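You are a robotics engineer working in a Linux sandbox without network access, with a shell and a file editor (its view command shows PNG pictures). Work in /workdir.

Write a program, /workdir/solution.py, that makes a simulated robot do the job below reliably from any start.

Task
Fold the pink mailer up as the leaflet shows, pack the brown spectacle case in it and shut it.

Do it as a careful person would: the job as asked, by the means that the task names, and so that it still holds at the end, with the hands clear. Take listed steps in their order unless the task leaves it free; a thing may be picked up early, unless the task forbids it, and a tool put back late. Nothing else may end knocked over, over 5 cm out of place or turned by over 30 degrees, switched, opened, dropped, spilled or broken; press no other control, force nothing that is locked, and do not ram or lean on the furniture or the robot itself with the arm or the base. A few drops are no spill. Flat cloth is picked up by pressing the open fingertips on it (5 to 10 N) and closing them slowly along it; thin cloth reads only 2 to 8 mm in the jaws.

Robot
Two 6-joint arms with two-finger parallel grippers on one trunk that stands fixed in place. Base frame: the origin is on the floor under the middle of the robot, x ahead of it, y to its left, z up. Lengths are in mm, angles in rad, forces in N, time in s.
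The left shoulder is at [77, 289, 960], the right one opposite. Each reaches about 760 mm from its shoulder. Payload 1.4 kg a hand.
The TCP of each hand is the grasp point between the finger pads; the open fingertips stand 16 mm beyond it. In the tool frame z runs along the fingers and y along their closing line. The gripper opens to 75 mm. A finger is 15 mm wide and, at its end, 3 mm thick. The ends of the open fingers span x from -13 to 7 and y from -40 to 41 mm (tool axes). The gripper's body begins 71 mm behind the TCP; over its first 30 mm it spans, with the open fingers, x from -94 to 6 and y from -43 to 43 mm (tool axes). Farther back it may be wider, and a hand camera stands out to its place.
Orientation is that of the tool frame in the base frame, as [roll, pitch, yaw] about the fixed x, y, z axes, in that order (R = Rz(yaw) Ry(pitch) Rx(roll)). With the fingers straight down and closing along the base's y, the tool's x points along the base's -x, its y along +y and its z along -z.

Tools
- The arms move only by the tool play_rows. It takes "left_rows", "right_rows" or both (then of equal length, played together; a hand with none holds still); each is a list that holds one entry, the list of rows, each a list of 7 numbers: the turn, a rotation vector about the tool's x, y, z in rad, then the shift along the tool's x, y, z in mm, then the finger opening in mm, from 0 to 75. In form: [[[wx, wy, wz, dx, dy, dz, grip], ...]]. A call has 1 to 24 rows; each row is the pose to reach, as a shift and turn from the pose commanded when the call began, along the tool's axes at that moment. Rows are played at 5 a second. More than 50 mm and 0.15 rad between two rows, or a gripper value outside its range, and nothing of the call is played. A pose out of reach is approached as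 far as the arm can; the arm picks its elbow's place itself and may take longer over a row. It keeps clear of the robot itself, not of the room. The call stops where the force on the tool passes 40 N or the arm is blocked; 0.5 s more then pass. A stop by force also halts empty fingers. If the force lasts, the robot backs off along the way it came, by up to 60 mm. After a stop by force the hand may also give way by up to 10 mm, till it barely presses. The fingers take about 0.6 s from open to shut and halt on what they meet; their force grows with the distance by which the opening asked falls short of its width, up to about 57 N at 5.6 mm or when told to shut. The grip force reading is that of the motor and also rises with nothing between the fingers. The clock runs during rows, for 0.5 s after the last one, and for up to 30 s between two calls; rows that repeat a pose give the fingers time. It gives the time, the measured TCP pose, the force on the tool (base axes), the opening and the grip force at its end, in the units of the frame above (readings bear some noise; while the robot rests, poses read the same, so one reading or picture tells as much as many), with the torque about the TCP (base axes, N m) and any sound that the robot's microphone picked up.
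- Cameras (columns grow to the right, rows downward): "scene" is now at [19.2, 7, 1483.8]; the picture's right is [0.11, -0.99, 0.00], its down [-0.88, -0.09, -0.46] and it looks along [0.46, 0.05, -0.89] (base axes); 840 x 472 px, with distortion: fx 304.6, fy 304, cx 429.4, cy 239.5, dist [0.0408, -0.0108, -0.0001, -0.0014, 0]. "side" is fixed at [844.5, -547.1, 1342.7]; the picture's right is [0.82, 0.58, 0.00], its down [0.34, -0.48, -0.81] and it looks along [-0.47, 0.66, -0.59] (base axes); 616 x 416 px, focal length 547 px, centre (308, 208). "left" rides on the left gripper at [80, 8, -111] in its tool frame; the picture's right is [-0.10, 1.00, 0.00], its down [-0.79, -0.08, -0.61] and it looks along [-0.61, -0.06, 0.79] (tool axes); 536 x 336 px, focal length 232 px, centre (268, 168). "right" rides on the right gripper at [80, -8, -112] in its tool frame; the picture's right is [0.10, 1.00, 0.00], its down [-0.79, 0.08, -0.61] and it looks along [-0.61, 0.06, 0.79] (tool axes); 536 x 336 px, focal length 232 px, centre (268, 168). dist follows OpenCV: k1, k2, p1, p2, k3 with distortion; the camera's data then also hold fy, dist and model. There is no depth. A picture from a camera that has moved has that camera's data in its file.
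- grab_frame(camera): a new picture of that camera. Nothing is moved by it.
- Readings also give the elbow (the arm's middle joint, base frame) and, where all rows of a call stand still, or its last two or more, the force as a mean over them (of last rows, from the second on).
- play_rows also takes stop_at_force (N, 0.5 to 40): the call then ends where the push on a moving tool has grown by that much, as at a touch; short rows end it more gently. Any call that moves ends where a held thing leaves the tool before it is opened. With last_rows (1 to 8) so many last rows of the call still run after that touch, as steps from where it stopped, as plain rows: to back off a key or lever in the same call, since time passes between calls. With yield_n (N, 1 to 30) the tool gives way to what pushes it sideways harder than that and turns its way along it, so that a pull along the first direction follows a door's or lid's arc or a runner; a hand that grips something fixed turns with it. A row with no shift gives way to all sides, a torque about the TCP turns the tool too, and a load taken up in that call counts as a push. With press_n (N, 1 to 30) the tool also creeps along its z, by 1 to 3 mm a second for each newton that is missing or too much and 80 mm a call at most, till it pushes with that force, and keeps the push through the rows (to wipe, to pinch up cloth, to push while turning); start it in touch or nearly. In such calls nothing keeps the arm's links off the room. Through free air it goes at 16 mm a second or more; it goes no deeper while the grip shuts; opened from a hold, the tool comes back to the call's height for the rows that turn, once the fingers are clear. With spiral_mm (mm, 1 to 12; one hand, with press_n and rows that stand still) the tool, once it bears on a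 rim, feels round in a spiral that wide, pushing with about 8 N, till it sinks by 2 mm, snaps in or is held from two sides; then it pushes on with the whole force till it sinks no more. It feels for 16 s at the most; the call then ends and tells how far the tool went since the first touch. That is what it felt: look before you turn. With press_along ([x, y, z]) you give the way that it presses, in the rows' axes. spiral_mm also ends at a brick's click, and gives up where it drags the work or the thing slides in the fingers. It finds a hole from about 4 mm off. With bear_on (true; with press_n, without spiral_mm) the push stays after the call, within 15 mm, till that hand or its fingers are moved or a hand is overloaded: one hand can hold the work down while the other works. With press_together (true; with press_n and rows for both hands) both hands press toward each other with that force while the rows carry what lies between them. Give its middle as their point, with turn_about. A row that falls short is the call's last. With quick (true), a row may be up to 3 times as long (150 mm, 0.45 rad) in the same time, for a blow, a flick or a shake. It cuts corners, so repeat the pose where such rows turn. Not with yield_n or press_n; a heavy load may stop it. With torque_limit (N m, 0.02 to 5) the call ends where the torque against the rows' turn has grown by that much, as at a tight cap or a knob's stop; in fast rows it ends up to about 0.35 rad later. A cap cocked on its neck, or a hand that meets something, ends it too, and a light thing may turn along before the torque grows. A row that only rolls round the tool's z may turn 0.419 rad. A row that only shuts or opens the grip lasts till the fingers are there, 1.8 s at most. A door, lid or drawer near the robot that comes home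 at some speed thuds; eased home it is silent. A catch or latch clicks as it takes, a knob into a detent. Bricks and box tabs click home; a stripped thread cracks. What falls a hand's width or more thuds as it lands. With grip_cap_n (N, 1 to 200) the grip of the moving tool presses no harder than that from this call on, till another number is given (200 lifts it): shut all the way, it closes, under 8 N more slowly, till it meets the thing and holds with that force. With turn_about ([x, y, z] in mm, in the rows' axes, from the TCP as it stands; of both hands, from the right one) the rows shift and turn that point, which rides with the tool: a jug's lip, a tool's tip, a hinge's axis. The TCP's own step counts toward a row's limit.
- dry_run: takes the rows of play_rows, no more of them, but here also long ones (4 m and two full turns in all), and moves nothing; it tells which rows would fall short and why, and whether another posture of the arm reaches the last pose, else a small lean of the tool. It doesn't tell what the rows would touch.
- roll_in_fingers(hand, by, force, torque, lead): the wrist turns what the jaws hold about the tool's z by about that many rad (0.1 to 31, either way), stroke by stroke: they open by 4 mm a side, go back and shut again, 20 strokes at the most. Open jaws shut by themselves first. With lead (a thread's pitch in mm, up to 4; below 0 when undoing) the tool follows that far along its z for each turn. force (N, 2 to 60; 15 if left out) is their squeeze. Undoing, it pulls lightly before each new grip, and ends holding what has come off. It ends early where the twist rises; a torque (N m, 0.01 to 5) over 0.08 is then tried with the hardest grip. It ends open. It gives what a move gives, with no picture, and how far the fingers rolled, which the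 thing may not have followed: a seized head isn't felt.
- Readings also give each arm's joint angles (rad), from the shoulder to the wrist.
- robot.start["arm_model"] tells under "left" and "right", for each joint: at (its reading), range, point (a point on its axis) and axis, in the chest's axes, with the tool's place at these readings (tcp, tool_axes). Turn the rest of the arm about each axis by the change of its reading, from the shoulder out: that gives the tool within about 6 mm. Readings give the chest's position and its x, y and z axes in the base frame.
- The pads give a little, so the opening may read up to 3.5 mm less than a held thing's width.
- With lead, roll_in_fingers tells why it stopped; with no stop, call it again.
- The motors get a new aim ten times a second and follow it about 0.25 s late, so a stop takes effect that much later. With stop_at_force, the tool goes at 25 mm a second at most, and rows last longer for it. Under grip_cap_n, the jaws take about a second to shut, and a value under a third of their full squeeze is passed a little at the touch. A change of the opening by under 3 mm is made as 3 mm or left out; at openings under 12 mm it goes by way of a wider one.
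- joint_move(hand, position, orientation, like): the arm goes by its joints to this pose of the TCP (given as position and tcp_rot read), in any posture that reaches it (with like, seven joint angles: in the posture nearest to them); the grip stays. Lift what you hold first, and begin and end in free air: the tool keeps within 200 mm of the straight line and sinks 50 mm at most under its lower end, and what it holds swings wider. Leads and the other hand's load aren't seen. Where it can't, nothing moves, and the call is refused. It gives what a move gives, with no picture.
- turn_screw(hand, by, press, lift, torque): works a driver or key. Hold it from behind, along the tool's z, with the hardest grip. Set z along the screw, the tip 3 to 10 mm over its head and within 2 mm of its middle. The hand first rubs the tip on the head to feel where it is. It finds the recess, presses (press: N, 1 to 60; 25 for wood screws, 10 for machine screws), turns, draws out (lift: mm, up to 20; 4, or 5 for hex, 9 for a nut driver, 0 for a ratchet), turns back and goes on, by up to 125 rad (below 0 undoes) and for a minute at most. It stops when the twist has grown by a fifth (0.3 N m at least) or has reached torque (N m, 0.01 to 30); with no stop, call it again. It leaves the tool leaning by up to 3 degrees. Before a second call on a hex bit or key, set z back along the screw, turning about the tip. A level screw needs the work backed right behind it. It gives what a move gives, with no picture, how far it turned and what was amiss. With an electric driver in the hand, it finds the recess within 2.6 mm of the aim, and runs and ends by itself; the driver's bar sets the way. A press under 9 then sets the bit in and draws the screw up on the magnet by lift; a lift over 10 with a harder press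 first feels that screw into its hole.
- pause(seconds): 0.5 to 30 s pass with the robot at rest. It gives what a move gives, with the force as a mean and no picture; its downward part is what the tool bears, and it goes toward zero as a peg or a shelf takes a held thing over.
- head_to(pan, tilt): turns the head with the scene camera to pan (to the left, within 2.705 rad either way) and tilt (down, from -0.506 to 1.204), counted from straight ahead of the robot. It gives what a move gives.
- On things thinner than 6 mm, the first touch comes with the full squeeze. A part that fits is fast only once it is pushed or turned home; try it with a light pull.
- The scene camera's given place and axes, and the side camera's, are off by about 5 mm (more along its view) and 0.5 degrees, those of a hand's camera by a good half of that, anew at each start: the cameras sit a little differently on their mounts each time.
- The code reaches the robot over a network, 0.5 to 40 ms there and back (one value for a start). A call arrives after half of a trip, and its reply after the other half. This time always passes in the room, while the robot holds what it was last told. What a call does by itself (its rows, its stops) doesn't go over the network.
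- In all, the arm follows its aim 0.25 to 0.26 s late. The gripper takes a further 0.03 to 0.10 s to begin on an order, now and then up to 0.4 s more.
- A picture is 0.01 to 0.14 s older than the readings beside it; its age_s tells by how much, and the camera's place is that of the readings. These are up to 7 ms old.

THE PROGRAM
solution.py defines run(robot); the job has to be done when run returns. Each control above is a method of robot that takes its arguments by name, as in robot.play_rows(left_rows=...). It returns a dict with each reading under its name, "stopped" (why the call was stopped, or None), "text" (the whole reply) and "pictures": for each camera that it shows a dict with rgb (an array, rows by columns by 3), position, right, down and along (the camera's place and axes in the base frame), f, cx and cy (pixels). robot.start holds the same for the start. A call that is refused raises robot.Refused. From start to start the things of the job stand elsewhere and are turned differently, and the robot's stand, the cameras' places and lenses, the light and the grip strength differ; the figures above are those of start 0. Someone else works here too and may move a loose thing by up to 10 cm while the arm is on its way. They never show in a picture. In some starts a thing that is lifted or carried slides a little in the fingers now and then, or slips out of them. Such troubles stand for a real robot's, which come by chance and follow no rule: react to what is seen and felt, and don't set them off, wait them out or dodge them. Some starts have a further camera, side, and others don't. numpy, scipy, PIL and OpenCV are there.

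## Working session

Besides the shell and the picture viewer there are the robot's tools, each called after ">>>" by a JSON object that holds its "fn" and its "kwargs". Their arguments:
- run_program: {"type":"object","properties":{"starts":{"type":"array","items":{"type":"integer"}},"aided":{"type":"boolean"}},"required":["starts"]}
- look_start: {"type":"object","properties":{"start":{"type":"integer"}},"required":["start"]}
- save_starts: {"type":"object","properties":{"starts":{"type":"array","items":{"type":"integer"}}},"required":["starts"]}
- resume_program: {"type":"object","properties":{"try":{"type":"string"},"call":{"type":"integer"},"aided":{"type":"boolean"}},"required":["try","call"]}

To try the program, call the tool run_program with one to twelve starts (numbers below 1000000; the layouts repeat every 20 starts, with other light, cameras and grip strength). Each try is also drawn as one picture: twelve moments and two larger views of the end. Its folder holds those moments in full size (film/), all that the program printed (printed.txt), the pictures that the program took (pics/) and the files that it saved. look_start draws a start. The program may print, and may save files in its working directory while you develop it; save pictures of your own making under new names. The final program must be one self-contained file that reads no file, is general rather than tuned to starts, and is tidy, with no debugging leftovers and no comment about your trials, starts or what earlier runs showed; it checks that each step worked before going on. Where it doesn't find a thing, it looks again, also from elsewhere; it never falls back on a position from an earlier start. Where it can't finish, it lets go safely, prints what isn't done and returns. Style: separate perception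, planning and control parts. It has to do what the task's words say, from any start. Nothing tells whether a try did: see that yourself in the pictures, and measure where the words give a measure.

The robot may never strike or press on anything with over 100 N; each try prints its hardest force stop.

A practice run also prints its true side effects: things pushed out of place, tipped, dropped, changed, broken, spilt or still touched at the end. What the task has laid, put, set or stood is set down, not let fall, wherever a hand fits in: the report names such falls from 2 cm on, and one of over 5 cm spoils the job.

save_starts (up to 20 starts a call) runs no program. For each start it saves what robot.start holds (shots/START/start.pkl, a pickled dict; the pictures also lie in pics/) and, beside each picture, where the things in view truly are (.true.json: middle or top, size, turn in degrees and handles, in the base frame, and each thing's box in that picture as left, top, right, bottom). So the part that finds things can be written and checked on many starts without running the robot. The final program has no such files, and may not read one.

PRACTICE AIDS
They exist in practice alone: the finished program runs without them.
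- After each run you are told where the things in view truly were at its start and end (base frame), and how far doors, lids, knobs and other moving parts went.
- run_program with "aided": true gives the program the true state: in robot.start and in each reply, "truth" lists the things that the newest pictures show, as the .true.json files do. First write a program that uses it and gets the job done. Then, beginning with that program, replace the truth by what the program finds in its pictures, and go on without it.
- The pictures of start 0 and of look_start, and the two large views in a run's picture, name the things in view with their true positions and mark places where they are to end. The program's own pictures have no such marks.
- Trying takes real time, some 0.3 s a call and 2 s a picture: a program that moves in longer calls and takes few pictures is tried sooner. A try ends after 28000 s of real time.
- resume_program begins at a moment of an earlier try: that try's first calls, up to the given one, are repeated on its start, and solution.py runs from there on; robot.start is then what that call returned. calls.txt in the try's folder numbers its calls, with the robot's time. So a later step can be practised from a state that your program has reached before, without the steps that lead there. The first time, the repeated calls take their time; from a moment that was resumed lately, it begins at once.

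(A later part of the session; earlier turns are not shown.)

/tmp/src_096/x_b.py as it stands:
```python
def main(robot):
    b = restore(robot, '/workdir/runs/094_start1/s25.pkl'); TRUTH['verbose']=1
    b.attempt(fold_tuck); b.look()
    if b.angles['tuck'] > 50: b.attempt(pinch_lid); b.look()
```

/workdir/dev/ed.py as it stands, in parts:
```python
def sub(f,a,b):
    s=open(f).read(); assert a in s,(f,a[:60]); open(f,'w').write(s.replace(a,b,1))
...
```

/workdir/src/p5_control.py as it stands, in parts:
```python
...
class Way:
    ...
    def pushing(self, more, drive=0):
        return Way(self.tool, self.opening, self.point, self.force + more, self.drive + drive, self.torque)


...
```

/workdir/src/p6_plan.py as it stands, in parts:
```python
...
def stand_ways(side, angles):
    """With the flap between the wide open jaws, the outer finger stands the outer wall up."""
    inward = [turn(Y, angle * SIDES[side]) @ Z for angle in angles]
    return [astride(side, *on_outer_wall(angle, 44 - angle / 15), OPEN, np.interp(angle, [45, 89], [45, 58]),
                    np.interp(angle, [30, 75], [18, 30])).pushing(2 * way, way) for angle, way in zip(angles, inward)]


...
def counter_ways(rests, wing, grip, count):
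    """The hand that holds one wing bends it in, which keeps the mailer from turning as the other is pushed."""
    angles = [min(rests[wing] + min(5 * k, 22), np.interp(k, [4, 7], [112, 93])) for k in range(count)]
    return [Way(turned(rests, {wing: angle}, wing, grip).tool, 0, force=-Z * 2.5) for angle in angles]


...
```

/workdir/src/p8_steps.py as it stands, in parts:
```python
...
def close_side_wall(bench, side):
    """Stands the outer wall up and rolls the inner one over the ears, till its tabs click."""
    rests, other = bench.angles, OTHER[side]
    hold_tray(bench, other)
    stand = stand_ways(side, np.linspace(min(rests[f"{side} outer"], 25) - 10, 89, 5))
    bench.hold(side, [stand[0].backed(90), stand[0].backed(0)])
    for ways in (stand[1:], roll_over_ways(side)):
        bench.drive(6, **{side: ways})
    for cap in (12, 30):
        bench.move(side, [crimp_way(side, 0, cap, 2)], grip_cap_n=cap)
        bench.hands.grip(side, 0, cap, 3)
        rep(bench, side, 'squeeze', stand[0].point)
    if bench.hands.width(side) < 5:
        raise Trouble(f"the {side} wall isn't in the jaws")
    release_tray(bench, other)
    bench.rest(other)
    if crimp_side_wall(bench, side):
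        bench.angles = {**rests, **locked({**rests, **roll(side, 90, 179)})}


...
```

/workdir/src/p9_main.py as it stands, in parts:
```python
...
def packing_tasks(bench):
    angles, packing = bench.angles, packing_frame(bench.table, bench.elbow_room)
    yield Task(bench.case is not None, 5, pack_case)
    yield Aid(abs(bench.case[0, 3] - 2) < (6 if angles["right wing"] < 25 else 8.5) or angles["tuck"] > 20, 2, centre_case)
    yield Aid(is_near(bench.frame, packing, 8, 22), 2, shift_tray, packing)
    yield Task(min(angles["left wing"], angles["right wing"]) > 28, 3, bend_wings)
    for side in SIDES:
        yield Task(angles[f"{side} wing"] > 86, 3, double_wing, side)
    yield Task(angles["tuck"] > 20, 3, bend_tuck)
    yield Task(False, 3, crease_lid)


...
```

```bash
cd /workdir; cat src/p7_job.py; cat src/p5_control.py
```

```text
# ------------------------------------------------------------------ hands and eyes together

ROOM = np.eye(4)
OTHER = {"left": "right", "right": "left"}
LOOKOUTS = {"left": 198, "right": -28}


class Bench:
    """The hands and cameras, with what is known about the mailer."""

    def __init__(self, robot):
        self.robot, self.hands = robot, Hands(robot)
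        self.arms = self.hands.arms
        self.frame, self.table, self.case, self.elbow_room = None, None, None, 0
        self.angles = dict.fromkeys(NAMES[1:], 0.0)
        self.watching, self.felt, self.entries = set(), set(), {}
        self.scene = camera_pose(robot.start["pictures"]["scene"])
        self.table_colour = dict.fromkeys(["scene", *SIDES])

    def rest(self, *sides):
        self.watching -= set(sides)
        self.hands.swing(**{side: (rest_joints(self.arms[side]), OPEN) for side in sides})

    def peer(self, side, place):
        """A picture of a place by a hand's camera."""
        arm = self.arms[side]
        joints = lookout_joints(arm, place, bearing(arm.points[1] - place), 360, 190, 38)
        self.hands.swing(**{side: (joints, OPEN)})
        self.watching.add(side)
        return self.view(side)

    def lookout(self, side, aside=0):
        toward = np.clip(wrap(heading(self.frame) + 75), -25, 25) - 75 + LOOKOUTS[side] + aside * SIDES[side]
        near = 150 if is_closed(self.angles, side) else 255
        target = np.clip(apply(self.frame, [0, 25, 50]), [400, -90, 0], [520, 190, np.inf])
        return lookout_joints(self.arms[side], target, toward, 420, near, 44)

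    def withdraw(self, aside=0):
        """The hands go to where their cameras overlook the mailer."""
        goals = {side: (self.lookout(side, aside), OPEN) for side in SIDES}
        try:
            self.hands.swing(**goals)
        except Trouble:
            self.hands.back_off()
            self.rest(*SIDES)
            self.hands.swing(**{side: (self.lookout(side, aside + 12), OPEN) for side in SIDES})
        self.watching = set(SIDES)

    def view(self, camera):
        """A new picture, with the hands masked out."""
        self.shot = self.robot.grab_frame(camera=camera)
        place = (self.scene if camera == "scene"
                 else self.arms[camera].true_camera(self.hands.joints(camera)))
        view = View(self.shot["pictures"][camera], place, self.table_colour[camera])
        self.table_colour[camera] = view.table_colour
        for side in SIDES:
            width = self.hands.width(side)
            for part in (finger_corners(1, width), finger_corners(-1, width), PALM, CAMERA_BODY):
                if side != camera or part is not CAMERA_BODY:
                    view.hide(apply(self.hands.tool(side), part))
        return view

    def sight(self, side, frame, seed):
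        """A hand's camera looks at the flat blank from many postures."""
        sightings = []
        for joints in survey_joints(self.arms[side], frame, seed):
            try:
                self.hands.swing(**{side: (joints, OPEN)})
            except Trouble:
                continue
            view = self.view(side)
            guess, _ = find_blank(view, heading(frame) + np.arange(-12, 13, 3))
            fit = Fit([view], guess, {}, [4, 4, 4, 15, 15, 15], reaches=(24, 16, 8, 4, 2.5))
            if fit.share > 0.65:
                sightings.append(Sighting(self.hands.joints(side), view, fit))
        self.rest(side)
        return sightings

    def overlook(self):
        """With the hands out of the way, the scene camera finds the flat blank."""
        self.rest(*SIDES)
        scene = self.view("scene")
        self.frame = Fit([scene], find_blank(scene)[0], self.angles, [0.01, 0.01, 4, 10, 10, 0.01]).frame
        return scene

    def survey(self):
        """Learns the errors of the arms and cameras from views of the blank, which has to lie still."""
        self.overlook()
        for seed in range(4):
            frame = self.frame
            sightings = {side: self.sight(side, frame, seed) for side in SIDES}
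            scene = self.overlook()
            if is_near(self.frame, frame, 2, 5) and min(map(len, sightings.values())) > 4 - seed:
                frame, miss = calibrate(self.arms, sightings, frame)
                print('calibrated', [len(s) for s in sightings.values()], round(miss, 2))
                if miss < 1.6 + 0.5 * seed:
                    scene.slack = np.array([0.5, 0.5, 0.5, 6, 6, 8])
                    self.scene = scene.camera = Fit([scene], frame, {}, np.full(6, 0.01)).cameras[0]
                    self.frame, self.table = frame, find_table(scene, frame)
                    return
        raise Trouble("the flat mailer can't be made out")

    def look(self):
        """Takes the hands off and finds the mailer anew; again if it has moved far or isn't made out."""
        for aside in (0, 0, 12, 24):
            self.withdraw(aside)
            views = [self.view(camera) for camera in (*SIDES, "scene")]
            for view in views:
                view.slack = np.array([0.2, 0.2, 0.2, 1.5, 1.5, 1.5])
            former, shape = self.frame, self.estimate(views)
            self.frame = shape.frame
            if shape.share > 0.55 - aside / 100 and is_near(shape.frame, former, 15, 35):
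                self.angles = shape.angles
                if is_tray(self.angles) and self.angles["lid"] < 25:
                    self.case = find_packed_case(views, self.frame)
                return
        raise Trouble("the mailer can't be made out")

    def estimate(self, views):
        return find_mailer(views, self.frame, self.angles)

    def approach(self, frame=None, **ways):
        """Each hand named goes by its joints to a way in free air."""
        if self.watching - set(ways):
            self.rest(*self.watching - set(ways))
        self.watching, goals = set(), {}
        for side, way in ways.items():
            arm, tool = self.arms[side], (self.frame if frame is None else frame) @ way.tool
            goals[side] = (arm.reach(tool, way.point, arm.home), way.opening)
        self.hands.swing(**goals)

    def move(self, side, ways, **options):
        self.hands.follow(self.frame, {side: ways}, **options)

    def reaches(self, side, way, tolerance, **options):
        """Moves a hand to a way and tells whether it has got there."""
        self.move(side, [way], **options)
        rep(self, side, 'reach', way.point, cams=())
        return np.linalg.norm(self.here(side, way.point).place() - way.place()) < tolerance

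    def move_both(self, **paths):
        self.hands.follow(self.frame, paths)

    def drive(self, most=14, **paths):
        self.hands.drive(self.frame, paths, most=most)

    def chase(self, **paths):
        self.hands.chase(self.frame, paths)

    def hold(self, side, ways):
        self.approach(**{side: ways[0]})
        self.move(side, ways[1:])
        self.entries[side] = ways[:-1]

    def here(self, side, point=TIP):
        """The way that a hand has truly come to."""
        return Way(inverse(self.frame) @ self.hands.tool(side), self.hands.opening[side], point)

    def leave(self, side):
        """The hand stops pushing, lifts a little and goes out by the way that it came."""
        way = self.here(side)
        self.move(side, [way, way.raised(30)])
        self.move(side, [self.entries[side][0].raised(10)])

    def rise(self, height, *sides):
        """The hands stop pushing and go straight up from where they are."""
        here = {side: Way(self.hands.tool(side)) for side in sides}
        self.hands.follow(ROOM, {side: [way, way.raised(height)] for side, way in here.items()})

    def attempt(self, step, *details):
        """Does a step; returns whether it ran to its end, and else frees the hands."""
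        try:
            step(self, *details)
            return True
        except Trouble as trouble:
            print(f"{step.__name__}: {trouble}")
            self.hands.back_off()
            self.elbow_room = min(self.elbow_room + 10 * ("robot's body" in str(trouble)), 30)
            return False

# ------------------------------------------------------------------ control


NO_LOAD = np.zeros((2, 3))


class Way:
    """One stage of a hand's path: its pose, its opening, and the force that a point of it exerts.

    drive is the direction in which it has to push harder if that point lags behind.
    """

    def __init__(self, tool, opening=None, point=TIP, force=0, drive=0, torque=0):
        self.tool, self.opening, self.point = tool, opening, point
        self.force, self.drive, self.torque = np.zeros((3, 3)) + np.broadcast_arrays(force, drive, torque, X)[:3]

    def place(self):
        return apply(self.tool, self.point)

    def shifted(self, shift):
        return Way(pose(np.eye(3), shift) @ self.tool, self.opening, self.point)

    def raised(self, height):
        return self.shifted(Z * height)

    def backed(self, length):
        return self.shifted(-self.tool[:3, 2] * length)

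    def pushing(self, more, drive=0):
        return Way(self.tool, self.opening, self.point, self.force + more, self.drive + drive, self.torque)


def rows_between(a, b):
    change = difference(a, b)
    return 1 + int(max(np.linalg.norm(change[3:]) / 45, np.linalg.norm(change[:3]) / 8))


def in_step(paths):
    """Both hands' lists as one list of pairs, the shorter one drawn out."""
    length = max(map(len, paths.values()))
    return [{side: path[max((k + 1) * len(path) // length - 1, 0)] for side, path in paths.items()}
            for k in range(length)]


class Hands:
    """Moves both soft arms, making up for their sag, their friction and the loads wanted."""
    FRICTION = np.radians([0.36, 0.72, 0.5, 0.36, 0.48, 0.36])
    FLEX = 0.55
    SAG = np.radians([0, 0.05, -0.12, 0.03, -0.03, 0])

    def __init__(self, robot):
        self.robot, self.reading = robot, robot.start
        self.arms = {side: Arm(robot.start, side) for side in SIDES}
        self.commanded = {side: read_pose(robot.start, side) for side in SIDES}
        self.sense = {side: np.zeros(6) for side in SIDES}
        self.aim = {side: self.joints(side) for side in SIDES}
        self.goal = dict(self.aim)
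        self.load = dict.fromkeys(SIDES, NO_LOAD)
        self.opening = dict.fromkeys(SIDES, OPEN)
        self.astray, self.unsure = set(), set()

    def joints(self, side):
        return self.arms[side].read_joints(self.reading) - BACKLASH * self.sense[side]

    def tool(self, side):
        return self.arms[side].true_pose(self.joints(side))

    def width(self, side):
        return self.reading[f"{side}_grip_width"]

    def trace(self, side, frame, ways, step):
        """The joint angles, load and opening at even steps along straight stages."""
        arm, joints = self.arms[side], self.goal[side]
        last, stages = (arm.true_pose(joints), self.load[side], self.opening[side]), []
        for way in ways:
            tool, force = frame @ way.tool, frame[:3, :3] @ way.force
            load = np.array([force, np.cross(tool[:3, :3] @ way.point, force) + frame[:3, :3] @ way.torque])
            opening = last[2] if way.opening is None else way.opening
            change = difference(last[0], tool)
            count = 1 + int(max(np.linalg.norm(change[3:]) / step, np.linalg.norm(change[:3]) / 7,
                                np.linalg.norm(force - last[1][0]) / 4, abs(opening - last[2]) / 25))
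            for share in np.arange(1, count + 1) / count:
                joints = arm.reach(last[0] @ nudge(change * share), way.point, joints)
                stages.append((joints, last[1] + (load - last[1]) * share,
                               last[2] + (opening - last[2]) * share))
            last = (tool, load, opening)
        return stages

    def follow(self, frame, paths, step=12, grip=None, **options):
        """Each hand named passes through its ways, which are given in the frame."""
        for side in self.astray & set(paths):
            self.set_anew(side)
        paths = {side: self.trace(side, frame, ways, step) for side, ways in paths.items()}
        if grip is not None:
            paths = {side: [(joints, load, grip) for joints, load, _ in stages]
                     for side, stages in paths.items()}
        self.play(paths, **options)

    def drive(self, frame, paths, step=6, most=14):
        """Follows the ways one by one, pushing harder or less hard by how far each hand lags."""
        extra = dict.fromkeys(paths, 0.0)
        for ways in zip(*paths.values()):
            ways = dict(zip(paths, ways))
            self.follow(frame, {side: [way.pushing(way.drive * extra[side])]
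                                for side, way in ways.items()}, step)
            for side, way in ways.items():
                lag = (way.place() - apply(inverse(frame) @ self.tool(side), way.point)) @ way.drive
                extra[side] = np.clip(extra[side] + 0.22 * lag, -way.force @ way.drive, most)
                self.on_step(side, frame, way, extra[side])

    def chase(self, frame, paths, most=20):
        """Follows both hands' ways one by one, aiming beyond them by how far each hand lags.

        The left hand backs the work. Where it gives way along the frame's y, the right one
        follows, and that one also pushes harder as it lags.
        """
        lead, extra = {side: np.zeros(3) for side in paths}, dict.fromkeys(paths, 0.0)
        for ways in zip(*paths.values()):
            ways = dict(zip(paths, ways))
            self.follow(frame, {side: [way.shifted(lead[side]).pushing(way.force + way.drive * extra[side])]
                                for side, way in ways.items()}, 6)
            lags = {side: way.place() + way.force * self.FLEX - apply(inverse(frame) @ self.tool(side), way.point)
                    for side, way in ways.items()}
            for side, way in ways.items():
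                lag = lags[side] - lags["left"] * Y
                lead[side] += 0.6 * lag
                lead[side] *= most / max(np.linalg.norm(lead[side]), most)
                if side == "right" and way.force @ way.drive > 2:
                    extra[side] = np.clip(extra[side] + 0.13 * lag @ way.drive, -3, 6)
                self.on_step(side, frame, way, extra[side])

    def on_step(self, *a): pass

    def grip(self, side, opening, cap=200, rows=3):
        self.play({side: [(self.goal[side], self.load[side], opening)] * rows}, grip_cap_n=cap)

    def swing(self, **goals):
        """Each hand named goes by its joints to a (joint angles, opening), in free air."""
        paths = {}
        for side, (joints, opening) in goals.items():
            off = difference(self.commanded[side], read_pose(self.reading, side))
            if side in self.astray | self.unsure or np.linalg.norm(off * [4, 4, 4, 1, 1, 1]) > 18:
                self.set_anew(side)
            count = 1 + int(np.abs((joints - self.goal[side]) * [2, 2, 2, 1, 1, 1]).max() / 0.12)
            paths[side] = [(self.goal[side] + (joints - self.goal[side]) * (k + 1) / count,
                            NO_LOAD, opening) for k in range(count)]
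        self.play(paths)

    def back_off(self):
        """Whatever the arms were last told, the jaws open a little; low hands draw back and rise."""
        self.opening, rows = {side: min(self.width(side) + (40 if self.width(side) > 1 else 0), OPEN) for side in SIDES}, {}
        for side in SIDES:
            tool = read_pose(self.reading, side)
            back, up = np.array([-Z, tool[2, :3]]) * (tool[2, 3] < TABLE_Z + 190)
            shifts = [back * a + up * b for a, b in ((0, 0), (0, 0), (0, 0), (20, 3), (45, 10), (65, 35), (75, 70))]
            rows[f"{side}_rows"] = [[[0, 0, 0, *shift.tolist(), self.opening[side]] for shift in shifts]]
        self.reading = self.robot.play_rows(**rows, grip_cap_n=200)
        self.astray.update(SIDES)

    def set_anew(self, side):
        """After a move that fell short, gives the arm a known aim again, close to where it is."""
        arm, now = self.arms[side], read_pose(self.reading, side)
        self.astray.discard(side)
        self.unsure.add(side)
        self.commanded[side] = now
        for shift in (Z * 10, unit(arm.points[1] + Z * 300 - now[:3, 3]) * 30):
            tool = pose(np.eye(3), shift) @ now
            try:
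                self.reading = self.robot.joint_move(
                    hand=side, position=tool[:3, 3].tolist(), like=self.reading[f"{side}_joint angles"],
                    orientation=Rotation.from_matrix(tool[:3, :3]).as_euler("xyz").tolist())
            except self.robot.Refused:
                continue
            self.commanded[side] = tool
            self.unsure.discard(side)
            break
        self.sense[side], self.load[side] = np.zeros(6), NO_LOAD
        self.aim[side] = self.goal[side] = arm.solve(self.commanded[side], self.joints(side), true=False)[0]

    def aims(self, side, stages):
        """What to ask of the joints so that they come to the stages' angles and loads."""
        arm, result = self.arms[side], []
        for joints, load, opening in stages:
            change = joints - self.goal[side]
            self.sense[side] = np.where(np.abs(change) > 0.001, np.sign(change), self.sense[side])
            lead = arm.jacobian(joints)[1].T @ load.ravel() / 1000 / STIFFNESS
            aim = np.clip(joints + lead + self.FRICTION * self.sense[side] + self.SAG, *arm.limits)
            count = rows_between(arm.chain(self.aim[side])[0], arm.chain(aim)[0])
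            result += [(arm.chain(self.aim[side] + (aim - self.aim[side]) * (k + 1) / count)[0],
                        opening) for k in range(count)]
            self.aim[side], self.goal[side] = aim, joints
            self.load[side], self.opening[side] = load, opening
        return result

    def row(self, side, tool, opening):
        step = difference(self.commanded[side], tool)
        return [*np.radians(step[:3]).tolist(), *step[3:].tolist(), float(opening)]

    def play(self, paths, **options):
        """Plays the stages. It goes on if a flap leaves the jaws or, once, a row falls barely short."""
        queue, spared = in_step({side: self.aims(side, stages) for side, stages in paths.items()}), False
        while queue:
            batch = [step for step in queue[:24] if step.keys() == queue[0].keys()]
            rows = {f"{side}_rows": [[self.row(side, *step[side]) for step in batch]] for side in batch[0]}
            try:
                self.reading = self.robot.play_rows(**rows, **options)
                self.on_reply()
                stop = self.reading["stopped"]
            except self.robot.Refused as refusal:
                stop = str(refusal)
            if not stop and "out of reach" in self.reading["text"]:
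                short = re.search(r"row (\d+): ([^;]*); short by ([\d.]+) mm and ([\d.]+) rad", self.reading["text"])
                if short and not spared and float(short[3]) < 4.5 and float(short[4]) < 0.06:
                    batch, spared = batch[:int(short[1])], True
                    self.unsure.update(batch[0])
                else:
                    stop = short[2] if short else "a hand fell short of its place"
            if not stop:
                self.commanded.update({side: tool for side, (tool, _) in batch[-1].items()})
                queue = queue[len(batch):]
            elif "left the tool" in stop:
                row = re.search(r"row (\d+)", stop)
                queue = queue[int(row[1]) - 1 if row else 0:]
                queue = self.taking_up(queue[0]) + queue[1:]
            else:
                self.astray.update(SIDES)
                raise Trouble(stop)

    def taking_up(self, step):
        """The steps by which both hands regain their aims, which a stop has set to their readings."""
        paths = {}
        for side in SIDES:
            now, held = read_pose(self.reading, side), self.arms[side].chain(self.aim[side])[0]
            tool, opening = step.get(side, (held, self.opening[side]))
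            count = rows_between(now, tool)
            paths[side] = [(between(now, tool, (k + 1) / count), opening) for k in range(count)]
            self.commanded[side] = now
        self.unsure.update(SIDES)
        return in_step(paths)

    def on_reply(self): pass
```

```bash
cd /workdir; grep -l "other arm" runs/1[01]*/out.txt runs/12*/out.txt; for f in $(grep -l "other arm" runs/1[01]*/out.txt runs/12*/out.txt); do echo $f; grep -B7 "other arm" $f | cut -c1-220 | head -40; done
```

```text
runs/106_start30/out.txt
runs/106_start31/out.txt
runs/116_start0/out.txt
runs/106_start30/out.txt
flat    l tip [-54 46 114] err [-1 -1 -2] rot 1 f [-2 -1 1] w6/50N box [0 2 -2] LW=172 RW=65
  ~~ box [2, 4, 1] call 666 double_wing | bench.move(other, [counter[0]])
free    l tip [-137 26 156] err [0 1 0] rot 0 f [0 1 -2] w66/0N box [1 2 -4] LW=96 RW=44 front=89
LOOK28 call 672 t1215 at 395,-7,-88 moved [1 4 -1] vs [1 2 3] 0.82 front=89 back=90 LO=89 LT=89 LI=90 LFE=90 LBE=90 LW=96 RO=90 RT=79 RI=100 RFE=90 RBE=90 RW=41 cpu2 ERR 
packed [-1 9 19] 3 seen [-2 10 1]
>> double wing right 1
  ~~ box [-2, -1, -3] call 684 double_wing | bench.drive(3, **{side: push, other: [braced(held, [way])[0] for held,
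  !! t1244 ['right hand out of reach, approached as far as the arm can: row 4 (row 4: the arm would meet the other arm; short by 2.0 mm and 0.052 rad)']
double_wing: a hand fell short of its place
LOOK29 call 694 t1252 at 392,-4,-90 moved [-2 -3 -2] vs [1 1 1] 0.89 front=88 back=90 LO=89 LT=89 LI=90 LFE=90 LBE=90 LW=97 RO=90 RT=79 RI=100 RFE=90 RBE=90 RW=57 cpu2 ERR 
packed [-1 8 19] 3 seen [-1 11 1]
>> double wing right 2
  !! t1284 ['right hand out of reach, approached as far as the arm can: row 1 (row 1: the arm would meet the other arm; short by 6.0 mm and 0.0 rad)']
double_wing: a hand fell short of its place
  ~~ box [-2, -4, 2] call 717 look | Bench.look(self); state(self, f"s{TRUTH['n']:02d}", quiet=True)
LOOK30 call 720 t1291 at 395,-3,-92 moved [-3 -1 3] vs [0 1 2] 0.87 front=89 back=89 LO=89 LT=89 LI=90 LFE=90 LBE=90 LW=96 RO=90 RT=79 RI=100 RFE=90 RBE=90 RW=78 cpu2 ERR 
packed [-1 9 19] 3 seen [-1 10 2]
>> double wing right 3
  !! t1322 ['right hand out of reach, approached as far as the arm can: row 2 (row 2: the arm would meet the other arm; short by 5.0 mm and 0.0 rad)']
runs/106_start31/out.txt
flat    l tip [-54 45 115] err [-2 -2 -1] rot 1 f [-3 -1 1] w7/45N box [-1 3 -3] LW=172 lid=-0 back=90 RW=67
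  ~~ box [2, 5, -1] call 742 double_wing | bench.move(other, [counter[0]])
free    l tip [-138 26 157] err [-1 0 1] rot 1 f [1 -1 -1] w66/0N box [0 5 -3] LW=96 RW=46 front=90
LOOK25 call 748 t1250 at 400,-6,-85 moved [1 6 -1] vs [1 1 2] 0.82 front=89 back=89 LO=90 LT=82 LI=97 LFE=90 LBE=90 LW=96 RO=90 RT=78 RI=102 RFE=90 RBE=90 RW=42 cpu2 ERR 
packed [0 5 19] 3 seen [2 7 2]
>> double wing right 1
  ~~ box [-3, -1, -2] call 760 double_wing | bench.drive(3, **{side: push, other: [braced(held, [way])[0] for held,
  !! t1282 ['right hand out of reach, approached as far as the arm can: row 2 (row 2: the arm would meet the other arm; short by 4.0 mm and 0.0 rad)']
double_wing: a hand fell short of its place
LOOK26 call 772 t1290 at 399,-1,-88 moved [-2 -5 0] vs [1 1 2] 0.89 front=89 back=89 LO=90 LT=82 LI=97 LFE=90 LBE=90 LW=96 RO=90 RT=78 RI=102 RFE=90 RBE=90 RW=65 cpu2 ERR 
packed [0 5 19] 3 seen [2 8 3]
>> double wing right 2
  !! t1319 ['right hand out of reach, approached as far as the arm can: row 2 (row 2: the arm would meet the other arm; short by 3.0 mm and 0.0 rad)']
double_wing: a hand fell short of its place
LOOK27 call 795 t1328 at 400,-2,-89 moved [-1 2 1] vs [1 1 1] 0.87 front=89 back=89 LO=90 LT=82 LI=97 LFE=90 LBE=90 LW=96 RO=90 RT=78 RI=102 RFE=90 RBE=90 RW=65 cpu2 ERR 
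packed [0 5 19] 3 seen [2 8 2]
>> double wing right 3
  ~~ box [-1, 1, 5] call 799 double_wing | bench.hands.grip(other, 0, 30, 3)
  !! t1359 ['right hand out of reach, approached as far as the arm can: row 1 (row 1: the arm would meet the other arm; short by 5.0 mm and 0.0 rad)']
runs/116_start0/out.txt
[319.0, 104.2, 953.0] [297.1, -147.4, 978.1]
[317.3, 7.6, 956.0] None ['left hand out of reach, approached as far as the arm can: row 4 (row 4: the arm would meet the other arm; short by 21.0 mm and 0.0 rad)']
```

```bash
cd /workdir; ./step 121_start39 'double wing right 1' 200; ./step 121_start39 'double wing left 1' 200; ./brief 121 | grep -n -i "start38" -A14 | cut -c1-260 | head -30
```

```text
>> double wing right 1
  .r [117 32 126] err [1 0 -1] F0+0 box [0 2 -3] LW=101 RW=44 front=89
  .r [111 28 122] err [1 -1 -1] F1+0 box [-1 1 -4] LW=106 RW=54 front=89
  .r [103 23 123] err [0 0 0] F1+0 box [-1 1 -4] LW=112 RW=66
  .r [93 31 110] err [0 -1 0] F2+0 box [-1 0 -5] LW=113 RW=80
  ~~ box [-2, -1, -4] call 573 double_wing | bench.drive(3, **{side: push, other: [braced(held, [way])[0] for held,
  .r [88 31 110] err [0 -3 -1] F2+0 box [-2 -2 -7] LW=115 RW=92
  .r [87 38 116] err [0 -1 -1] F2+0 box [-3 -2 -7] LW=109 RW=91 front=90
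  ~~ box [-3, -4, -3] call 575 double_wing | bench.drive(3, **{side: push, other: [braced(held, [way])[0] for held,
  .r [90 40 115] err [1 0 -1] F2+0 box [-5 -6 -9] LW=105 RW=86
  .r [91 42 115] err [1 1 -1] F2+1 box [-6 -8 -10] LW=100 RW=84 front=88
  ~~ box [-8, -10, -11] call 577 double_wing | bench.drive(3, **{side: push, other: [braced(held, [way])[0] for held,
  .r [89 63 115] err [-1 0 -1] F2+0 box [-13 -17 -20] LW=107 RW=50
  ~~ box [-2, -2, -3] call 578 double_wing | bench.drive(3, **{side: push, other: [braced(held, [way])[0] for held,
  .r [75 67 117] err [-5 -1 1] F2-1 box [-15 -19 -22] LW=109 RW=48
  .r [67 71 117] err [-2 -1 1] F2-1 box [-16 -19 -23] front=88
  .r [60 76 116] err [-1 0 0] F2-1 box [-16 -19 -23] 
  .r [55 82 115] err [1 1 -1] F1-1 box [-16 -19 -23] 
  .r [52 87 114] err [2 0 -2] F1-1 box [-16 -19 -23] 
flat    r tip [55 46 114] err [2 0 -2] rot 0 f [1 -2 0] w0/43N box [-16 -19 -23] LW=109 RW=48
  ~~ box [-5, -3, -7] call 585 double_wing | bench.move(side, leave)
free    r tip [137 26 155] err [0 0 -1] rot 0 f [0 0 -1] w66/0N box [-20 -24 -28] LW=120 front=90
LOOK21 call 590 t1029 at 369,21,-107 moved [-21 -23 -26] vs [0 0 2] 0.86 front=88 back=90 LO=89 LT=88 LI=91 LFE=90 LBE=90 LW=98 RO=90 RT=81 RI=98 RFE=90 RBE=90 RW=48 cpu4 ERR 
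>> double wing left 1
  .l [-119 32 126] err [-1 0 0] F0+0 box [0 0 -3] LW=42 back=89 RW=46
  .l [-112 26 123] err [-1 0 0] F1+0 box [0 0 -4] LW=54 RW=51
  .l [-105 24 123] err [-1 -1 0] F1+0 box [1 1 -5] LW=65 RW=56
  .l [-95 31 111] err [-1 -1 1] F2+1 box [1 1 -5] LW=76 RW=61
  .l [-88 29 112] err [2 1 1] F2+0 box [0 2 -5] LW=95 RW=66
  .l [-87 37 118] err [1 2 1] F2-0 box [1 2 -6] LW=92 RW=68
  ~~ box [2, 5, -4] call 547 double_wing | bench.drive(3, **{side: push, other: [braced(held, [way])[0] for held,
  .l [-90 37 117] err [-1 4 0] F2+0 box [2 4 -7] LW=90 RW=69 front=89
  .l [-87 29 116] err [1 -3 -1] F2-0 box [2 4 -7] LW=98
  .l [-85 29 115] err [2 -4 -1] F2-0 box [2 4 -7] LW=104
  .l [-79 28 113] err [0 -6 -3] F2-0 box [2 4 -7] LW=114
  .l [-70 31 114] err [-1 -4 -2] F2-0 box [1 3 -6] LW=129
  ~~ box [-2, -2, 3] call 552 double_wing | bench.drive(3, **{side: push, other: [braced(held, [way])[0] for held,
  .l [-63 33 114] err [-1 -4 -2] F2+0 box [0 2 -4] LW=140 RW=68
  .l [-59 40 114] err [-1 -3 -2] F1+0 box [-1 2 -4] LW=153 front=90
  .l [-56 46 114] err [-1 -3 -2] F1+0 box [-1 2 -3] LW=163 front=89
flat    l tip [-54 44 114] err [-1 -2 -2] rot 1 f [-2 -3 0] w7/48N box [0 2 -4] LW=172 RW=68
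free    l tip [-138 26 156] err [-1 1 0] rot 0 f [0 -1 -1] w66/0N box [0 3 -4] LW=97 RW=46
LOOK20 call 562 t983 at 396,-1,-86 moved [1 2 -1] vs [0 0 3] 0.79 front=88 back=90 LO=89 LT=88 LI=91 LFE=90 LBE=90 LW=97 RO=90 RT=81 RI=98 RFE=90 RBE=90 RW=41 cpu2 ERR 
372:=== /workdir/runs/121_start38
373-    calibrated [8, 8] 1.12
374-    case [728 -107] 20 goal [630 -279] [726.0, -75.0, 756.0] 23.0 0
375-    !! t90 ["right hand out of reach, : row 1 (row 1: the arm can't take that pose from this posture; short by 0.0 mm and 0.052 rad)"]
376-    case [628 -282] 1 goal [630 -279] [636.0, -254.0, 756.0] 4.0 0
377-1@61 423,-48,-58 [0 0 0]    
378-    ~~ box [-2, -3, 5] call 66 slide_blank | bench.hands.drive(ROOM, {side: along for side, (_, along) in plans.ite
379-    ~~ box [-3, -5, 3] call 68 slide_blank | bench.hands.drive(ROOM, {side: along for side, (_, along) in plans.ite
380-    ~~ box [-2, -3, 1] call 69 slide_blank | bench.hands.drive(ROOM, {side: along for side, (_, along) in plans.ite
381-    ~~ box [-2, -5, 4] call 71 slide_blank | bench.hands.drive(ROOM, {side: along for side, (_, along) in plans.ite
382-2@80 slide blank 1 427,-25,-68 [0 1 0]    
383-    ~~ box [-2, -7, 2] call 85 lift_side_flap | bench.hands.grip(side, 0, 13, 6)
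384-3@96 lift side flap left 1 425,-23,-68 [0 -2 -1] LI=17   
385-4@113 lift side flap right 1 424,-19,-69 [-1 -4 0] RI=22   
386-    ~~ box [-1, 11, 1] call 117 lift_front_wall | bench.hands.grip("left", 0, 15, 2)
```

```bash
cd /workdir/src; cat ../dev/ed.py; cat x_b.py; python3 - <<'E'
exec(open('/workdir/dev/ed.py').read())
sub('p6_plan.py','np.interp(k, [4, 7], [112, 93])','np.interp(k, [8, 11], [118, 100])')
sub('p9_main.py','> 86, 3, double_wing','> 86, 5, double_wing')
E
cd ..; grep -B3 ">> double wing right 1" runs/121_start3[3-8]/out.txt runs/121_start4*/out.txt | grep LOOK | cut -c1-90; ./step 121_start34 'close side wall left 1' 200; ./step 121_start36 'close side wall left 1' 200
```

```text
def sub(f,a,b):
    s=open(f).read(); assert a in s,(f,a[:60]); open(f,'w').write(s.replace(a,b,1))
def cut(f,a,z,b):
    s=open(f).read(); i=s.index(a); j=s.index(z,i+1) if z else len(s); open(f,'w').write(s[:i]+b+s[j:])
def main(robot):
    b = resume(robot)
    b.attempt(close_side_wall,'left' if is_closed(b.angles,'right') else 'right'); b.look()
runs/121_start33/out.txt-LOOK25 call 677 t1176 at 388,-7,-86 moved [1 4 -1] vs [1 2 1] 0.8
runs/121_start34/out.txt-LOOK20 call 594 t1022 at 401,-10,-86 moved [1 6 1] vs [0 2 2] 0.8
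runs/121_start36/out.txt-LOOK21 call 573 t998 at 401,-2,-87 moved [-1 1 1] vs [0 1 5] 0.82
runs/121_start37/out.txt-LOOK20 call 551 t981 at 392,-6,-86 moved [1 5 -3] vs [0 0 1] 0.84
runs/121_start38/out.txt-LOOK19 call 543 t943 at 399,-5,-86 moved [1 6 1] vs [1 1 2] 0.72 
runs/121_start42/out.txt-LOOK21 call 568 t1009 at 395,-8,-85 moved [1 5 -1] vs [0 1 2] 0.8
runs/121_start44/out.txt-LOOK21 call 568 t986 at 392,-2,-87 moved [0 2 0] vs [1 -2 4] 0.79
>> close side wall left 1
  .l [-124 7 29] err [6 6 5] F2-2 box [-1 -3 -2] LW=-1 LO=43 RI=103 lid=4 back=85 RO=90 front=88
  .l [-125 3 29] err [-4 2 -3] F2-1 box [-1 -3 -2] 
  .l [-118 2 29] err [-9 1 -9] F2+2 box [-1 -3 -2] LBE=85 LO=50
  .l [-107 2 30] err [-8 2 -10] F2+4 box [-1 -1 -1] LBE=88 LT=46 LO=75 LFE=88 lid=2 back=86
  ~~ box [0, 7, 2] call 433 close_side_wall | bench.drive(6, **{side: ways})
  .l [-120 -1 21] err [-14 0 -17] F2+0 box [-1 6 -1] LI=33 LBE=84 LT=71 LO=38 LFE=86 back=87
  .l [-117 1 25] err [-12 1 -13] F2+0 box [-1 5 -2] LI=38 LO=45 lid=3 back=86
  .l [-115 3 28] err [-9 0 -11] F2-1 box [0 5 -2] LI=72 LBE=86 LT=42 LO=55
  .l [-111 3 31] err [-6 0 -8] F2-2 box [0 5 -2] LI=98 LBE=87 LT=22 LO=65 LFE=87 lid=4
  .l [-104 4 31] err [0 1 -4] F3-3 box [0 4 -1] LI=117 LBE=110 LT=1 LO=77 LFE=88 lid=3 back=87
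  .l [-99 3 30] err [6 3 1] F3-3 box [-1 4 -1] LI=120 LBE=118 LT=-3 LO=82 back=89
  .l [-95 3 30] err [9 3 6] F3-1 box [-1 4 -1] LBE=120 LO=84
  .l [-92 2 28] err [12 3 7] F2+0 box [-1 5 0] lid=1 back=91
squeeze l tip [-117 3 25] err [16 3 3] rot 4 f [2 0 2] w46/14N box [-1 5 0] LI=117 LBE=114 LW=-1 LT=3 LO=81 LFE=89 lid=-0 back=91
squeeze l tip [-117 3 25] err [16 3 3] rot 4 f [2 -1 1] w45/30N box [-1 5 0] LI=119 LBE=112 LT=1
  ~~ box [-1, -5, 0] call 452 close_side_wall | if crimp_side_wall(bench, side):
  ~~ box [-3, -40, -23] call 453 close_side_wall | if crimp_side_wall(bench, side):
  ~~ box [1, 10, 6] call 455 close_side_wall | if crimp_side_wall(bench, side):
crimp36 l tip [-123 -9 53] err [-19 -9 35] rot 7 f [-6 -3 22] w27/54N box [-4 -25 -17] LI=122 LBE=90 LT=58 LO=91 lid=-7 RO=79
  ~~ box [-2, 16, 13] call 460 close_side_wall | if crimp_side_wall(bench, side):
  ~~ box [3, 13, 4] call 468 close_side_wall | if crimp_side_wall(bench, side):
  ~~ box [1, -3, -25] call 470 close_side_wall | if crimp_side_wall(bench, side):
  ~~ box [-3, 12, 2] call 471 look | Bench.look(self); state(self, f"s{TRUTH['n']:02d}", quiet=True)
LOOK15 call 474 t829 at 411,-28,-73 moved [-5 10 -26] vs [0 2 1] 0.86 front=89 back=90 LO=52 LT=25 LI=74 LFE=86 LBE=87 RO=90 RT=76 RI=102 RFE=90 RBE=90 cpu6 ERR back-4 lid+5 LI-21
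>> close side wall left 1
  .l [-126 1 27] err [4 1 4] F2-1 box [-1 -4 -1] LW=-1 LBE=84 lid=2 LO=45 back=86 front=88 RO=90 RI=101
  .l [-125 1 29] err [-5 1 -4] F2+0 box [-1 -4 -2] LO=46 back=86
  .l [-112 1 36] err [-4 0 -2] F2+1 box [-1 -4 -2] LBE=88 LO=73
  .l [-103 0 36] err [-5 0 -4] F2+2 box [-1 -2 -2] LBE=90 lid=1 LO=90 back=87 LFE=90
  .l [-103 -3 36] err [-2 -2 -2] F2+0 box [-1 1 -1] LO=90 LFE=90
  .l [-103 -2 36] err [-2 -1 -2] F2+0 box [-1 1 -1] LI=17 LT=50
  .l [-102 -2 38] err [-2 -1 -1] F2-0 box [-1 1 -1] LI=21 LT=60
  .l [-102 -2 38] err [-1 -1 -1] F2-1 box [-1 1 -1] LI=27 LT=73
  .l [-101 -1 35] err [0 -1 0] F3-1 box [-1 2 -1] LI=32 LT=84
  .l [-102 -1 30] err [0 -1 1] F3-0 box [-1 2 -1] LI=38 LT=96
  .l [-101 -1 25] err [1 -1 1] F3-0 box [-1 2 -1] LI=46 LT=98
  !! t838 ['stopped in row 1 (left hand): the held thing left the tool; ']
  .l [-101 -2 25] err [2 -1 4] F2+1 box [-1 3 0] LI=62 LT=95
squeeze l tip [-128 1 24] err [5 1 2] rot 2 f [-1 -1 5] w19/10N box [-1 3 0] LW=-1 LBE=89 LI=66 LT=94 LO=89 RT=79 RI=102
squeeze l tip [-128 1 24] err [5 1 2] rot 2 f [-2 -1 5] w18/29N box [-1 3 0] LI=73 LT=89
  ~~ box [0, 7, 1] call 478 close_side_wall | release_tray(bench, other)
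  !! t858 ['heard: click, click']
crimp8  l tip [-98 0 24] err [-1 0 3] rot 1 f [-1 -2 12] w11/54N box [-1 4 0] lid=-1 LI=99 LT=81 RO=89
LOOK17 call 501 t874 at 434,-18,-73 moved [-1 6 3] vs [0 2 3] 0.86 front=88 back=89 LO=89 LT=89 LI=90 LFE=90 LBE=90 RO=90 RT=78 RI=102 RFE=90 RBE=90 cpu2 ERR 
```

```bash
cd /workdir; ./step 121_start33 'close side wall left 1' 200 | head -12; for s in 33 34; do grep -B1 ">> close side wall left 1" runs/121_start$s/out.txt | cut -c1-250; done; for s in 37 38 39 42 44; do ./step 121_start$s 'close side wall left 1' 120 | head -7; done; for s in 33 34 37; do ./step 121_start$s 'close side wall right 1' 120 | head -7; done
```

```text
>> close side wall left 1
  .l [-125 1 28] err [5 4 6] F2-2 box [-1 -4 1] LBE=83 LO=42 lid=4 back=86 RO=90
  .l [-125 -1 29] err [-5 1 -3] F2-0 box [-1 -4 1] lid=3
  .l [-117 -3 31] err [-9 -1 -7] F2+2 box [-1 -4 1] LBE=85 LO=50 lid=4 back=86
  .l [-104 -3 31] err [-7 -1 -9] F2+4 box [-1 -3 2] LBE=88 LT=45 LO=78 lid=2 back=87
  !! t880 ['stopped in row 2 (left hand): the held thing left the tool; ']
  ~~ box [1, 8, 2] call 490 close_side_wall | bench.drive(6, **{side: ways})
  .l [-119 -5 22] err [-15 -1 -16] F2+0 box [-1 5 2] LBE=82 LI=29 LT=76 LO=38
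  .l [-116 -2 27] err [-12 -1 -11] F2+0 box [0 4 1] LBE=84 LI=35 LT=74 LO=46 lid=3 back=86
  .l [-114 -2 30] err [-9 -2 -9] F2-1 box [0 4 1] LBE=85 LI=70 LT=45 LO=55 lid=4
  .l [-110 -2 34] err [-5 -2 -5] F2-2 box [0 4 1] LBE=87 LI=101 LT=20 LO=66
  .l [-103 -3 35] err [2 -1 0] F3-2 box [-1 4 1] LBE=112 LI=118 LT=0 LO=78 back=88
LOOK17 call 478 t852 at 425,-22,-69 moved [0 -1 2] vs [1 1 0] 0.87 front=88 back=88 LO=26 LT=47 LI=9 LFE=88 LBE=81 RO=90 RT=83 RI=98 RFE=90 RBE=90 cpu3 ERR 
>> close side wall left 1
LOOK14 call 421 t753 at 431,-9,-69 moved [0 0 0] vs [0 2 1] 0.86 front=86 back=88 LO=28 LT=48 LI=9 LFE=86 LBE=84 RO=90 RT=77 RI=102 RFE=90 RBE=90 cpu3 ERR 
>> close side wall left 1
>> close side wall left 1
  .l [-127 0 26] err [6 1 5] F2-2 box [-1 -2 -2] LO=42 RI=98 LBE=83 RO=90 front=88 back=86 lid=3
  .l [-127 0 29] err [-4 1 -3] F2-1 box [-1 -2 -2] LO=44
  .l [-119 -1 31] err [-8 -1 -7] F2+2 box [-1 -2 -2] LO=54 LBE=85
  .l [-101 -1 36] err [-1 -1 -3] F2+2 box [-1 -1 -2] LO=88 LBE=89 LFE=89
  .l [-103 -1 36] err [-3 -1 -2] F2+0 box [-1 1 -2] LI=24 LO=85 back=87 lid=2
  .l [-99 0 39] err [1 0 1] F2+0 box [-1 1 -2] LI=29 LT=34 LO=90 LBE=90 LFE=90
>> close side wall left 1
  .l [-127 1 27] err [6 2 4] F2-1 box [-1 -1 -1] front=88 LBE=84 LO=43 RI=101 RO=90 back=86 lid=3
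  .l [-127 0 29] err [-4 1 -3] F2-0 box [-1 -1 -1] 
  .l [-120 -1 31] err [-9 0 -7] F2+2 box [-1 -1 -1] LBE=85 LO=53
  .l [-101 -1 38] err [-1 -1 -1] F2+2 box [-1 0 -2] LBE=90 LO=90 LFE=90
  .l [-102 -4 35] err [-1 -2 -3] F2+0 box [-1 2 0] RO=90 back=88 lid=1
  .l [-101 -2 37] err [0 -1 -1] F2+0 box [-1 2 0] LI=17 LT=48 RO=90 back=87 lid=3
>> close side wall left 1
  ~~ box [1, -5, -1] call 448 close_side_wall | hold_tray(bench, other)
  .l [-126 2 29] err [5 3 6] F2-2 box [-1 -2 -1] LW=-0 LBE=84 lid=2 LO=47 front=88 RO=90
  .l [-127 1 29] err [-6 1 -3] F2-0 box [-1 -3 -2] lid=3 LO=45 back=86
  .l [-118 -1 30] err [-8 -1 -8] F2+2 box [-1 -3 -2] LBE=86 LO=57
  .l [-101 -1 35] err [-3 -1 -4] F2+3 box [-1 -2 -1] LBE=90 lid=2 LO=90 back=87 LFE=90
  .l [-103 -4 33] err [-2 -3 -5] F2+0 box [-1 1 0] LBE=89 LO=88 LFE=89
>> close side wall left 1
  .l [-127 2 26] err [6 2 5] F2-2 box [0 -2 0] LW=1 lid=3 back=86 LBE=83 LO=38 RO=90 RI=100
  .l [-127 2 29] err [-4 1 -3] F2-1 box [0 -2 0] LO=40
  .l [-119 -1 30] err [-8 -1 -8] F2+2 box [0 -2 0] LBE=84 LO=48
  .l [-101 -1 35] err [-2 -1 -5] F2+2 box [0 -2 0] LBE=89 LO=86
  .l [-102 -3 35] err [-1 -3 -3] F2+0 box [0 0 0] lid=2 back=87 LO=87 RO=90
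  .l [-100 -1 37] err [0 -1 -1] F2+0 box [0 0 0] lid=3 back=86 LO=90 LT=47 LI=22 RO=90
>> close side wall left 1
  .l [-125 5 29] err [7 3 5] F2-2 box [0 -2 -3] LBE=85 lid=2 LO=50 front=88 RO=90 RI=101
  .l [-127 3 29] err [-5 0 -4] F2-1 box [0 -2 -3] LO=46
  .l [-117 2 32] err [-7 -1 -6] F2+1 box [0 -2 -3] LBE=86 LO=60
  .l [-100 1 37] err [-2 -1 -2] F2+2 box [0 -2 -3] LBE=90 LO=90 LFE=90
  .l [-102 -2 38] err [-1 -2 0] F2+0 box [-1 0 -3] LO=89
  .l [-101 1 37] err [0 0 -1] F2+0 box [-1 0 -3] LT=48 LI=15 LO=90
>> close side wall right 1
  .r [134 -3 23] err [-2 0 0] F2-0 box [1 -1 1] front=86 RO=40
  .r [127 -3 29] err [1 0 -3] F2+0 box [1 -1 1] back=80 front=85 RBE=80 RO=53 RFE=83
  .r [116 -3 35] err [2 0 -3] F2+1 box [1 -1 1] back=79 front=84 RBE=84 RO=68 RFE=86
  .r [102 -3 39] err [0 0 -1] F2+1 box [1 -1 1] RBE=90 RO=89 RFE=89
  .r [104 0 37] err [2 2 -1] F2+0 box [1 -1 1] lid=1 RBE=89 RO=88
  .r [104 -3 36] err [2 -1 -2] F2+0 box [1 -1 1] lid=0 RBE=90 RO=88 RT=51 RI=10
>> close side wall right 1
  .r [134 -5 20] err [-5 -4 0] F2-1 box [1 -3 -1] RO=37
  .r [127 -4 29] err [-2 -3 -2] F2-1 box [1 -3 -1] RFE=83 RO=51 front=86
  .r [121 -4 32] err [4 -4 -6] F2+1 box [1 -3 -1] RFE=84 back=79 RO=58 RBE=81
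  .r [104 -4 38] err [1 -3 -2] F2+1 box [1 -3 -1] RFE=88 back=78 RO=84 RBE=88
  .r [103 1 37] err [0 1 -1] F2+0 box [1 -3 -1] RO=86 RBE=88
  .r [103 0 37] err [0 0 -1] F2+0 box [1 -3 -1] RI=16 RO=88
>> close side wall right 1
  .r [132 -2 21] err [-4 -3 2] F2-1 box [0 0 -1] RO=36 back=79 lid=-0
  .r [127 -1 28] err [1 -3 -3] F2-0 box [0 0 -1] RO=46 front=86
  .r [120 -2 33] err [6 -3 -5] F2+1 box [0 0 -1] RFE=84 RO=57 front=84
  .r [102 -1 36] err [2 -2 -3] F2+2 box [0 0 -1] RFE=89 RO=87 front=84 RBE=89 back=78 lid=1
  .r [103 4 37] err [3 2 -1] F2+0 box [0 0 -1] 
  .r [102 3 36] err [2 1 -2] F2+0 box [0 0 -1] RI=21 RT=45 RO=89 RBE=90
```

```bash
cd /workdir/src; python3 - <<'E'
exec(open('/workdir/dev/ed.py').read())
sub('p6_plan.py','''                    np.interp(angle, [30, 75], [18, 30])).pushing(2 * way, way) for angle, way in zip(angles, inward)]''',
'''                    np.interp(angle, [30, 75], [18, 30])).pushing(np.interp(angle, [35, 65], [1.5, 3.5]) * way, way)
            for angle, way in zip(angles, inward)]''')
sub('p8_steps.py','''stand_ways(side, np.linspace(min(rests[f"{side} outer"], 25) - 10, 89, 5))''','''stand_ways(side, [*np.linspace(min(rests[f"{side} outer"], 25) - 10, 89, 5), 89])''')
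E
./mk x_b.py
```

```text
(no output)
```

>>> {"fn": "resume_program", "kwargs": {"try": "121_start34", "call": 421, "aided": true}}

```text
start 34: the program ran to its end; ended at 817 s after 47 calls; force stops 0; side effects: none; picture: runs/122_start34/film.png
truly, at the start (base frame, mm): pink mailer middle [319.0, 26.0, 741.0], turned -57.0 degrees; brown spectacle case middle [522.0, -162.0, 756.0], turned 66.0 degrees; pink mailer inside top [322.0, 28.0, 743.0], turned -57.0 degrees; pink mailer left back ear middle [320.0, 170.0, 741.0], turned to 0.0 degrees (shut 90.0, open 0.0); pink mailer back wall middle [387.0, 71.0, 741.0], turned to -0.0 degrees (shut 90.0, open 0.0); pink mailer left outer wall middle [251.0, 129.0, 741.0], turned to -0.0 degrees (shut 90.0, open 0.0); pink mailer left wall top middle [235.0, 154.0, 741.0], turned to 0.0 degrees (shut 90.0, open 0.0); pink mailer left lid wing middle [398.0, 204.0, 741.0], turned to 0.0 degrees (shut 90.0, open 0.0); pink mailer left inner wall middle [219.0, 177.0, 741.0], turned to 0.0 degrees (shut 90.0, open 0.0); pink mailer lid middle [454.0, 115.0, 741.0], turned to -0.0 degrees (shut 90.0, open 0.0); pink mailer left front ear middle [186.0, 81.0, 741.0], turned to -0.0 degrees (shut 90.0, open 0.0); pink mailer front wall middle [250.0, -19.0, 741.0], turned to 0.0 degrees (shut 90.0, open 0.0); pink mailer right back ear middle [452.0, -30.0, 741.0], turned to 0.0 degrees (shut 90.0, open 0.0); pink mailer right outer wall middle [387.0, -78.0, 741.0], turned to -0.0 degrees (shut 90.0, open 0.0); pink mailer tuck flap middle [519.0, 157.0, 741.0], turned to -0.0 degrees (shut 90.0, open 0.0); pink mailer right lid wing middle [514.0, 28.0, 741.0], turned to 0.0 degrees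 (shut 90.0, open 0.0)
truly, at the end (base frame, mm): pink mailer middle [436.0, -26.0, 741.0], turned -72.0 degrees; brown spectacle case middle [623.0, -305.0, 756.0], turned 0.0 degrees; pink mailer inside top [440.0, -24.0, 743.0], turned -72.0 degrees; pink mailer left lid wing middle [460.0, 93.0, 849.0], turned to -1.1 degrees (shut 90.0, open 0.0); pink mailer tuck flap middle [495.0, -7.0, 924.0], turned to 0.0 degrees (shut 90.0, open 0.0); pink mailer right lid wing middle [525.0, -107.0, 849.0], turned to 1.2 degrees (shut 90.0, open 0.0); pink mailer right wall top middle [465.0, -116.0, 793.0], turned to 76.4 degrees (shut 90.0, open 0.0); pink mailer left wall top middle [406.0, 65.0, 793.0], turned to 89.8 degrees (shut 90.0, open 0.0); pink mailer lid middle [492.0, -7.0, 847.0], turned to -0.8 degrees (shut 90.0, open 0.0); pink mailer right front ear middle [435.0, -126.0, 766.0], turned to 89.5 degrees (shut 90.0, open 0.0); pink mailer right inner wall middle [464.0, -112.0, 769.0], turned to 102.5 degrees (shut 90.0, open 0.0); pink mailer right outer wall middle [466.0, -119.0, 767.0], turned to 89.6 degrees (shut 90.0, open 0.0); pink mailer left front ear middle [375.0, 55.0, 766.0], turned to 89.5 degrees (shut 90.0, open 0.0); pink mailer left outer wall middle [405.0, 68.0, 767.0], turned to 89.4 degrees (shut 90.0, open 0.0); pink mailer left inner wall middle [407.0, 61.0, 768.0], turned to 89.4 degrees (shut 90.0, open 0.0); pink mailer right back ear middle [496.0, -106.0, 766.0], turned to 89.5 degrees (shut 90.0, open 0.0)
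truly, parts that move: pink mailer left back ear turns from 90 (shut) to 0 (open) degrees: 0 at the start, -19.6 to 159.8 on the way, 89.5 at the end; pink mailer back wall turns from 90 (shut) to 0 (open) degrees: -0 at the start, -0.1 to 143.7 on the way, 88.9 at the end; pink mailer left outer wall turns from 90 (shut) to 0 (open) degrees: -0 at the start, -5.7 to 90.5 on the way, 89.4 at the end; pink mailer left wall top turns from 90 (shut) to 0 (open) degrees: 0 at the start, 0 to 99 on the way, 89.8 at the end; pink mailer left lid wing turns from 90 (shut) to 0 (open) degrees: 0 at the start, -1.1 to 14.4 on the way, -1.1 at the end; pink mailer left inner wall turns from 90 (shut) to 0 (open) degrees: 0 at the start, -1.1 to 104.4 on the way, 89.4 at the end; pink mailer lid turns from 90 (shut) to 0 (open) degrees: -0 at the start, -4.1 to 3.7 on the way, -0.8 at the end; pink mailer left front ear turns from 90 (shut) to 0 (open) degrees: -0 at the start, -76.9 to 162.6 on the way, 89.5 at the end
```

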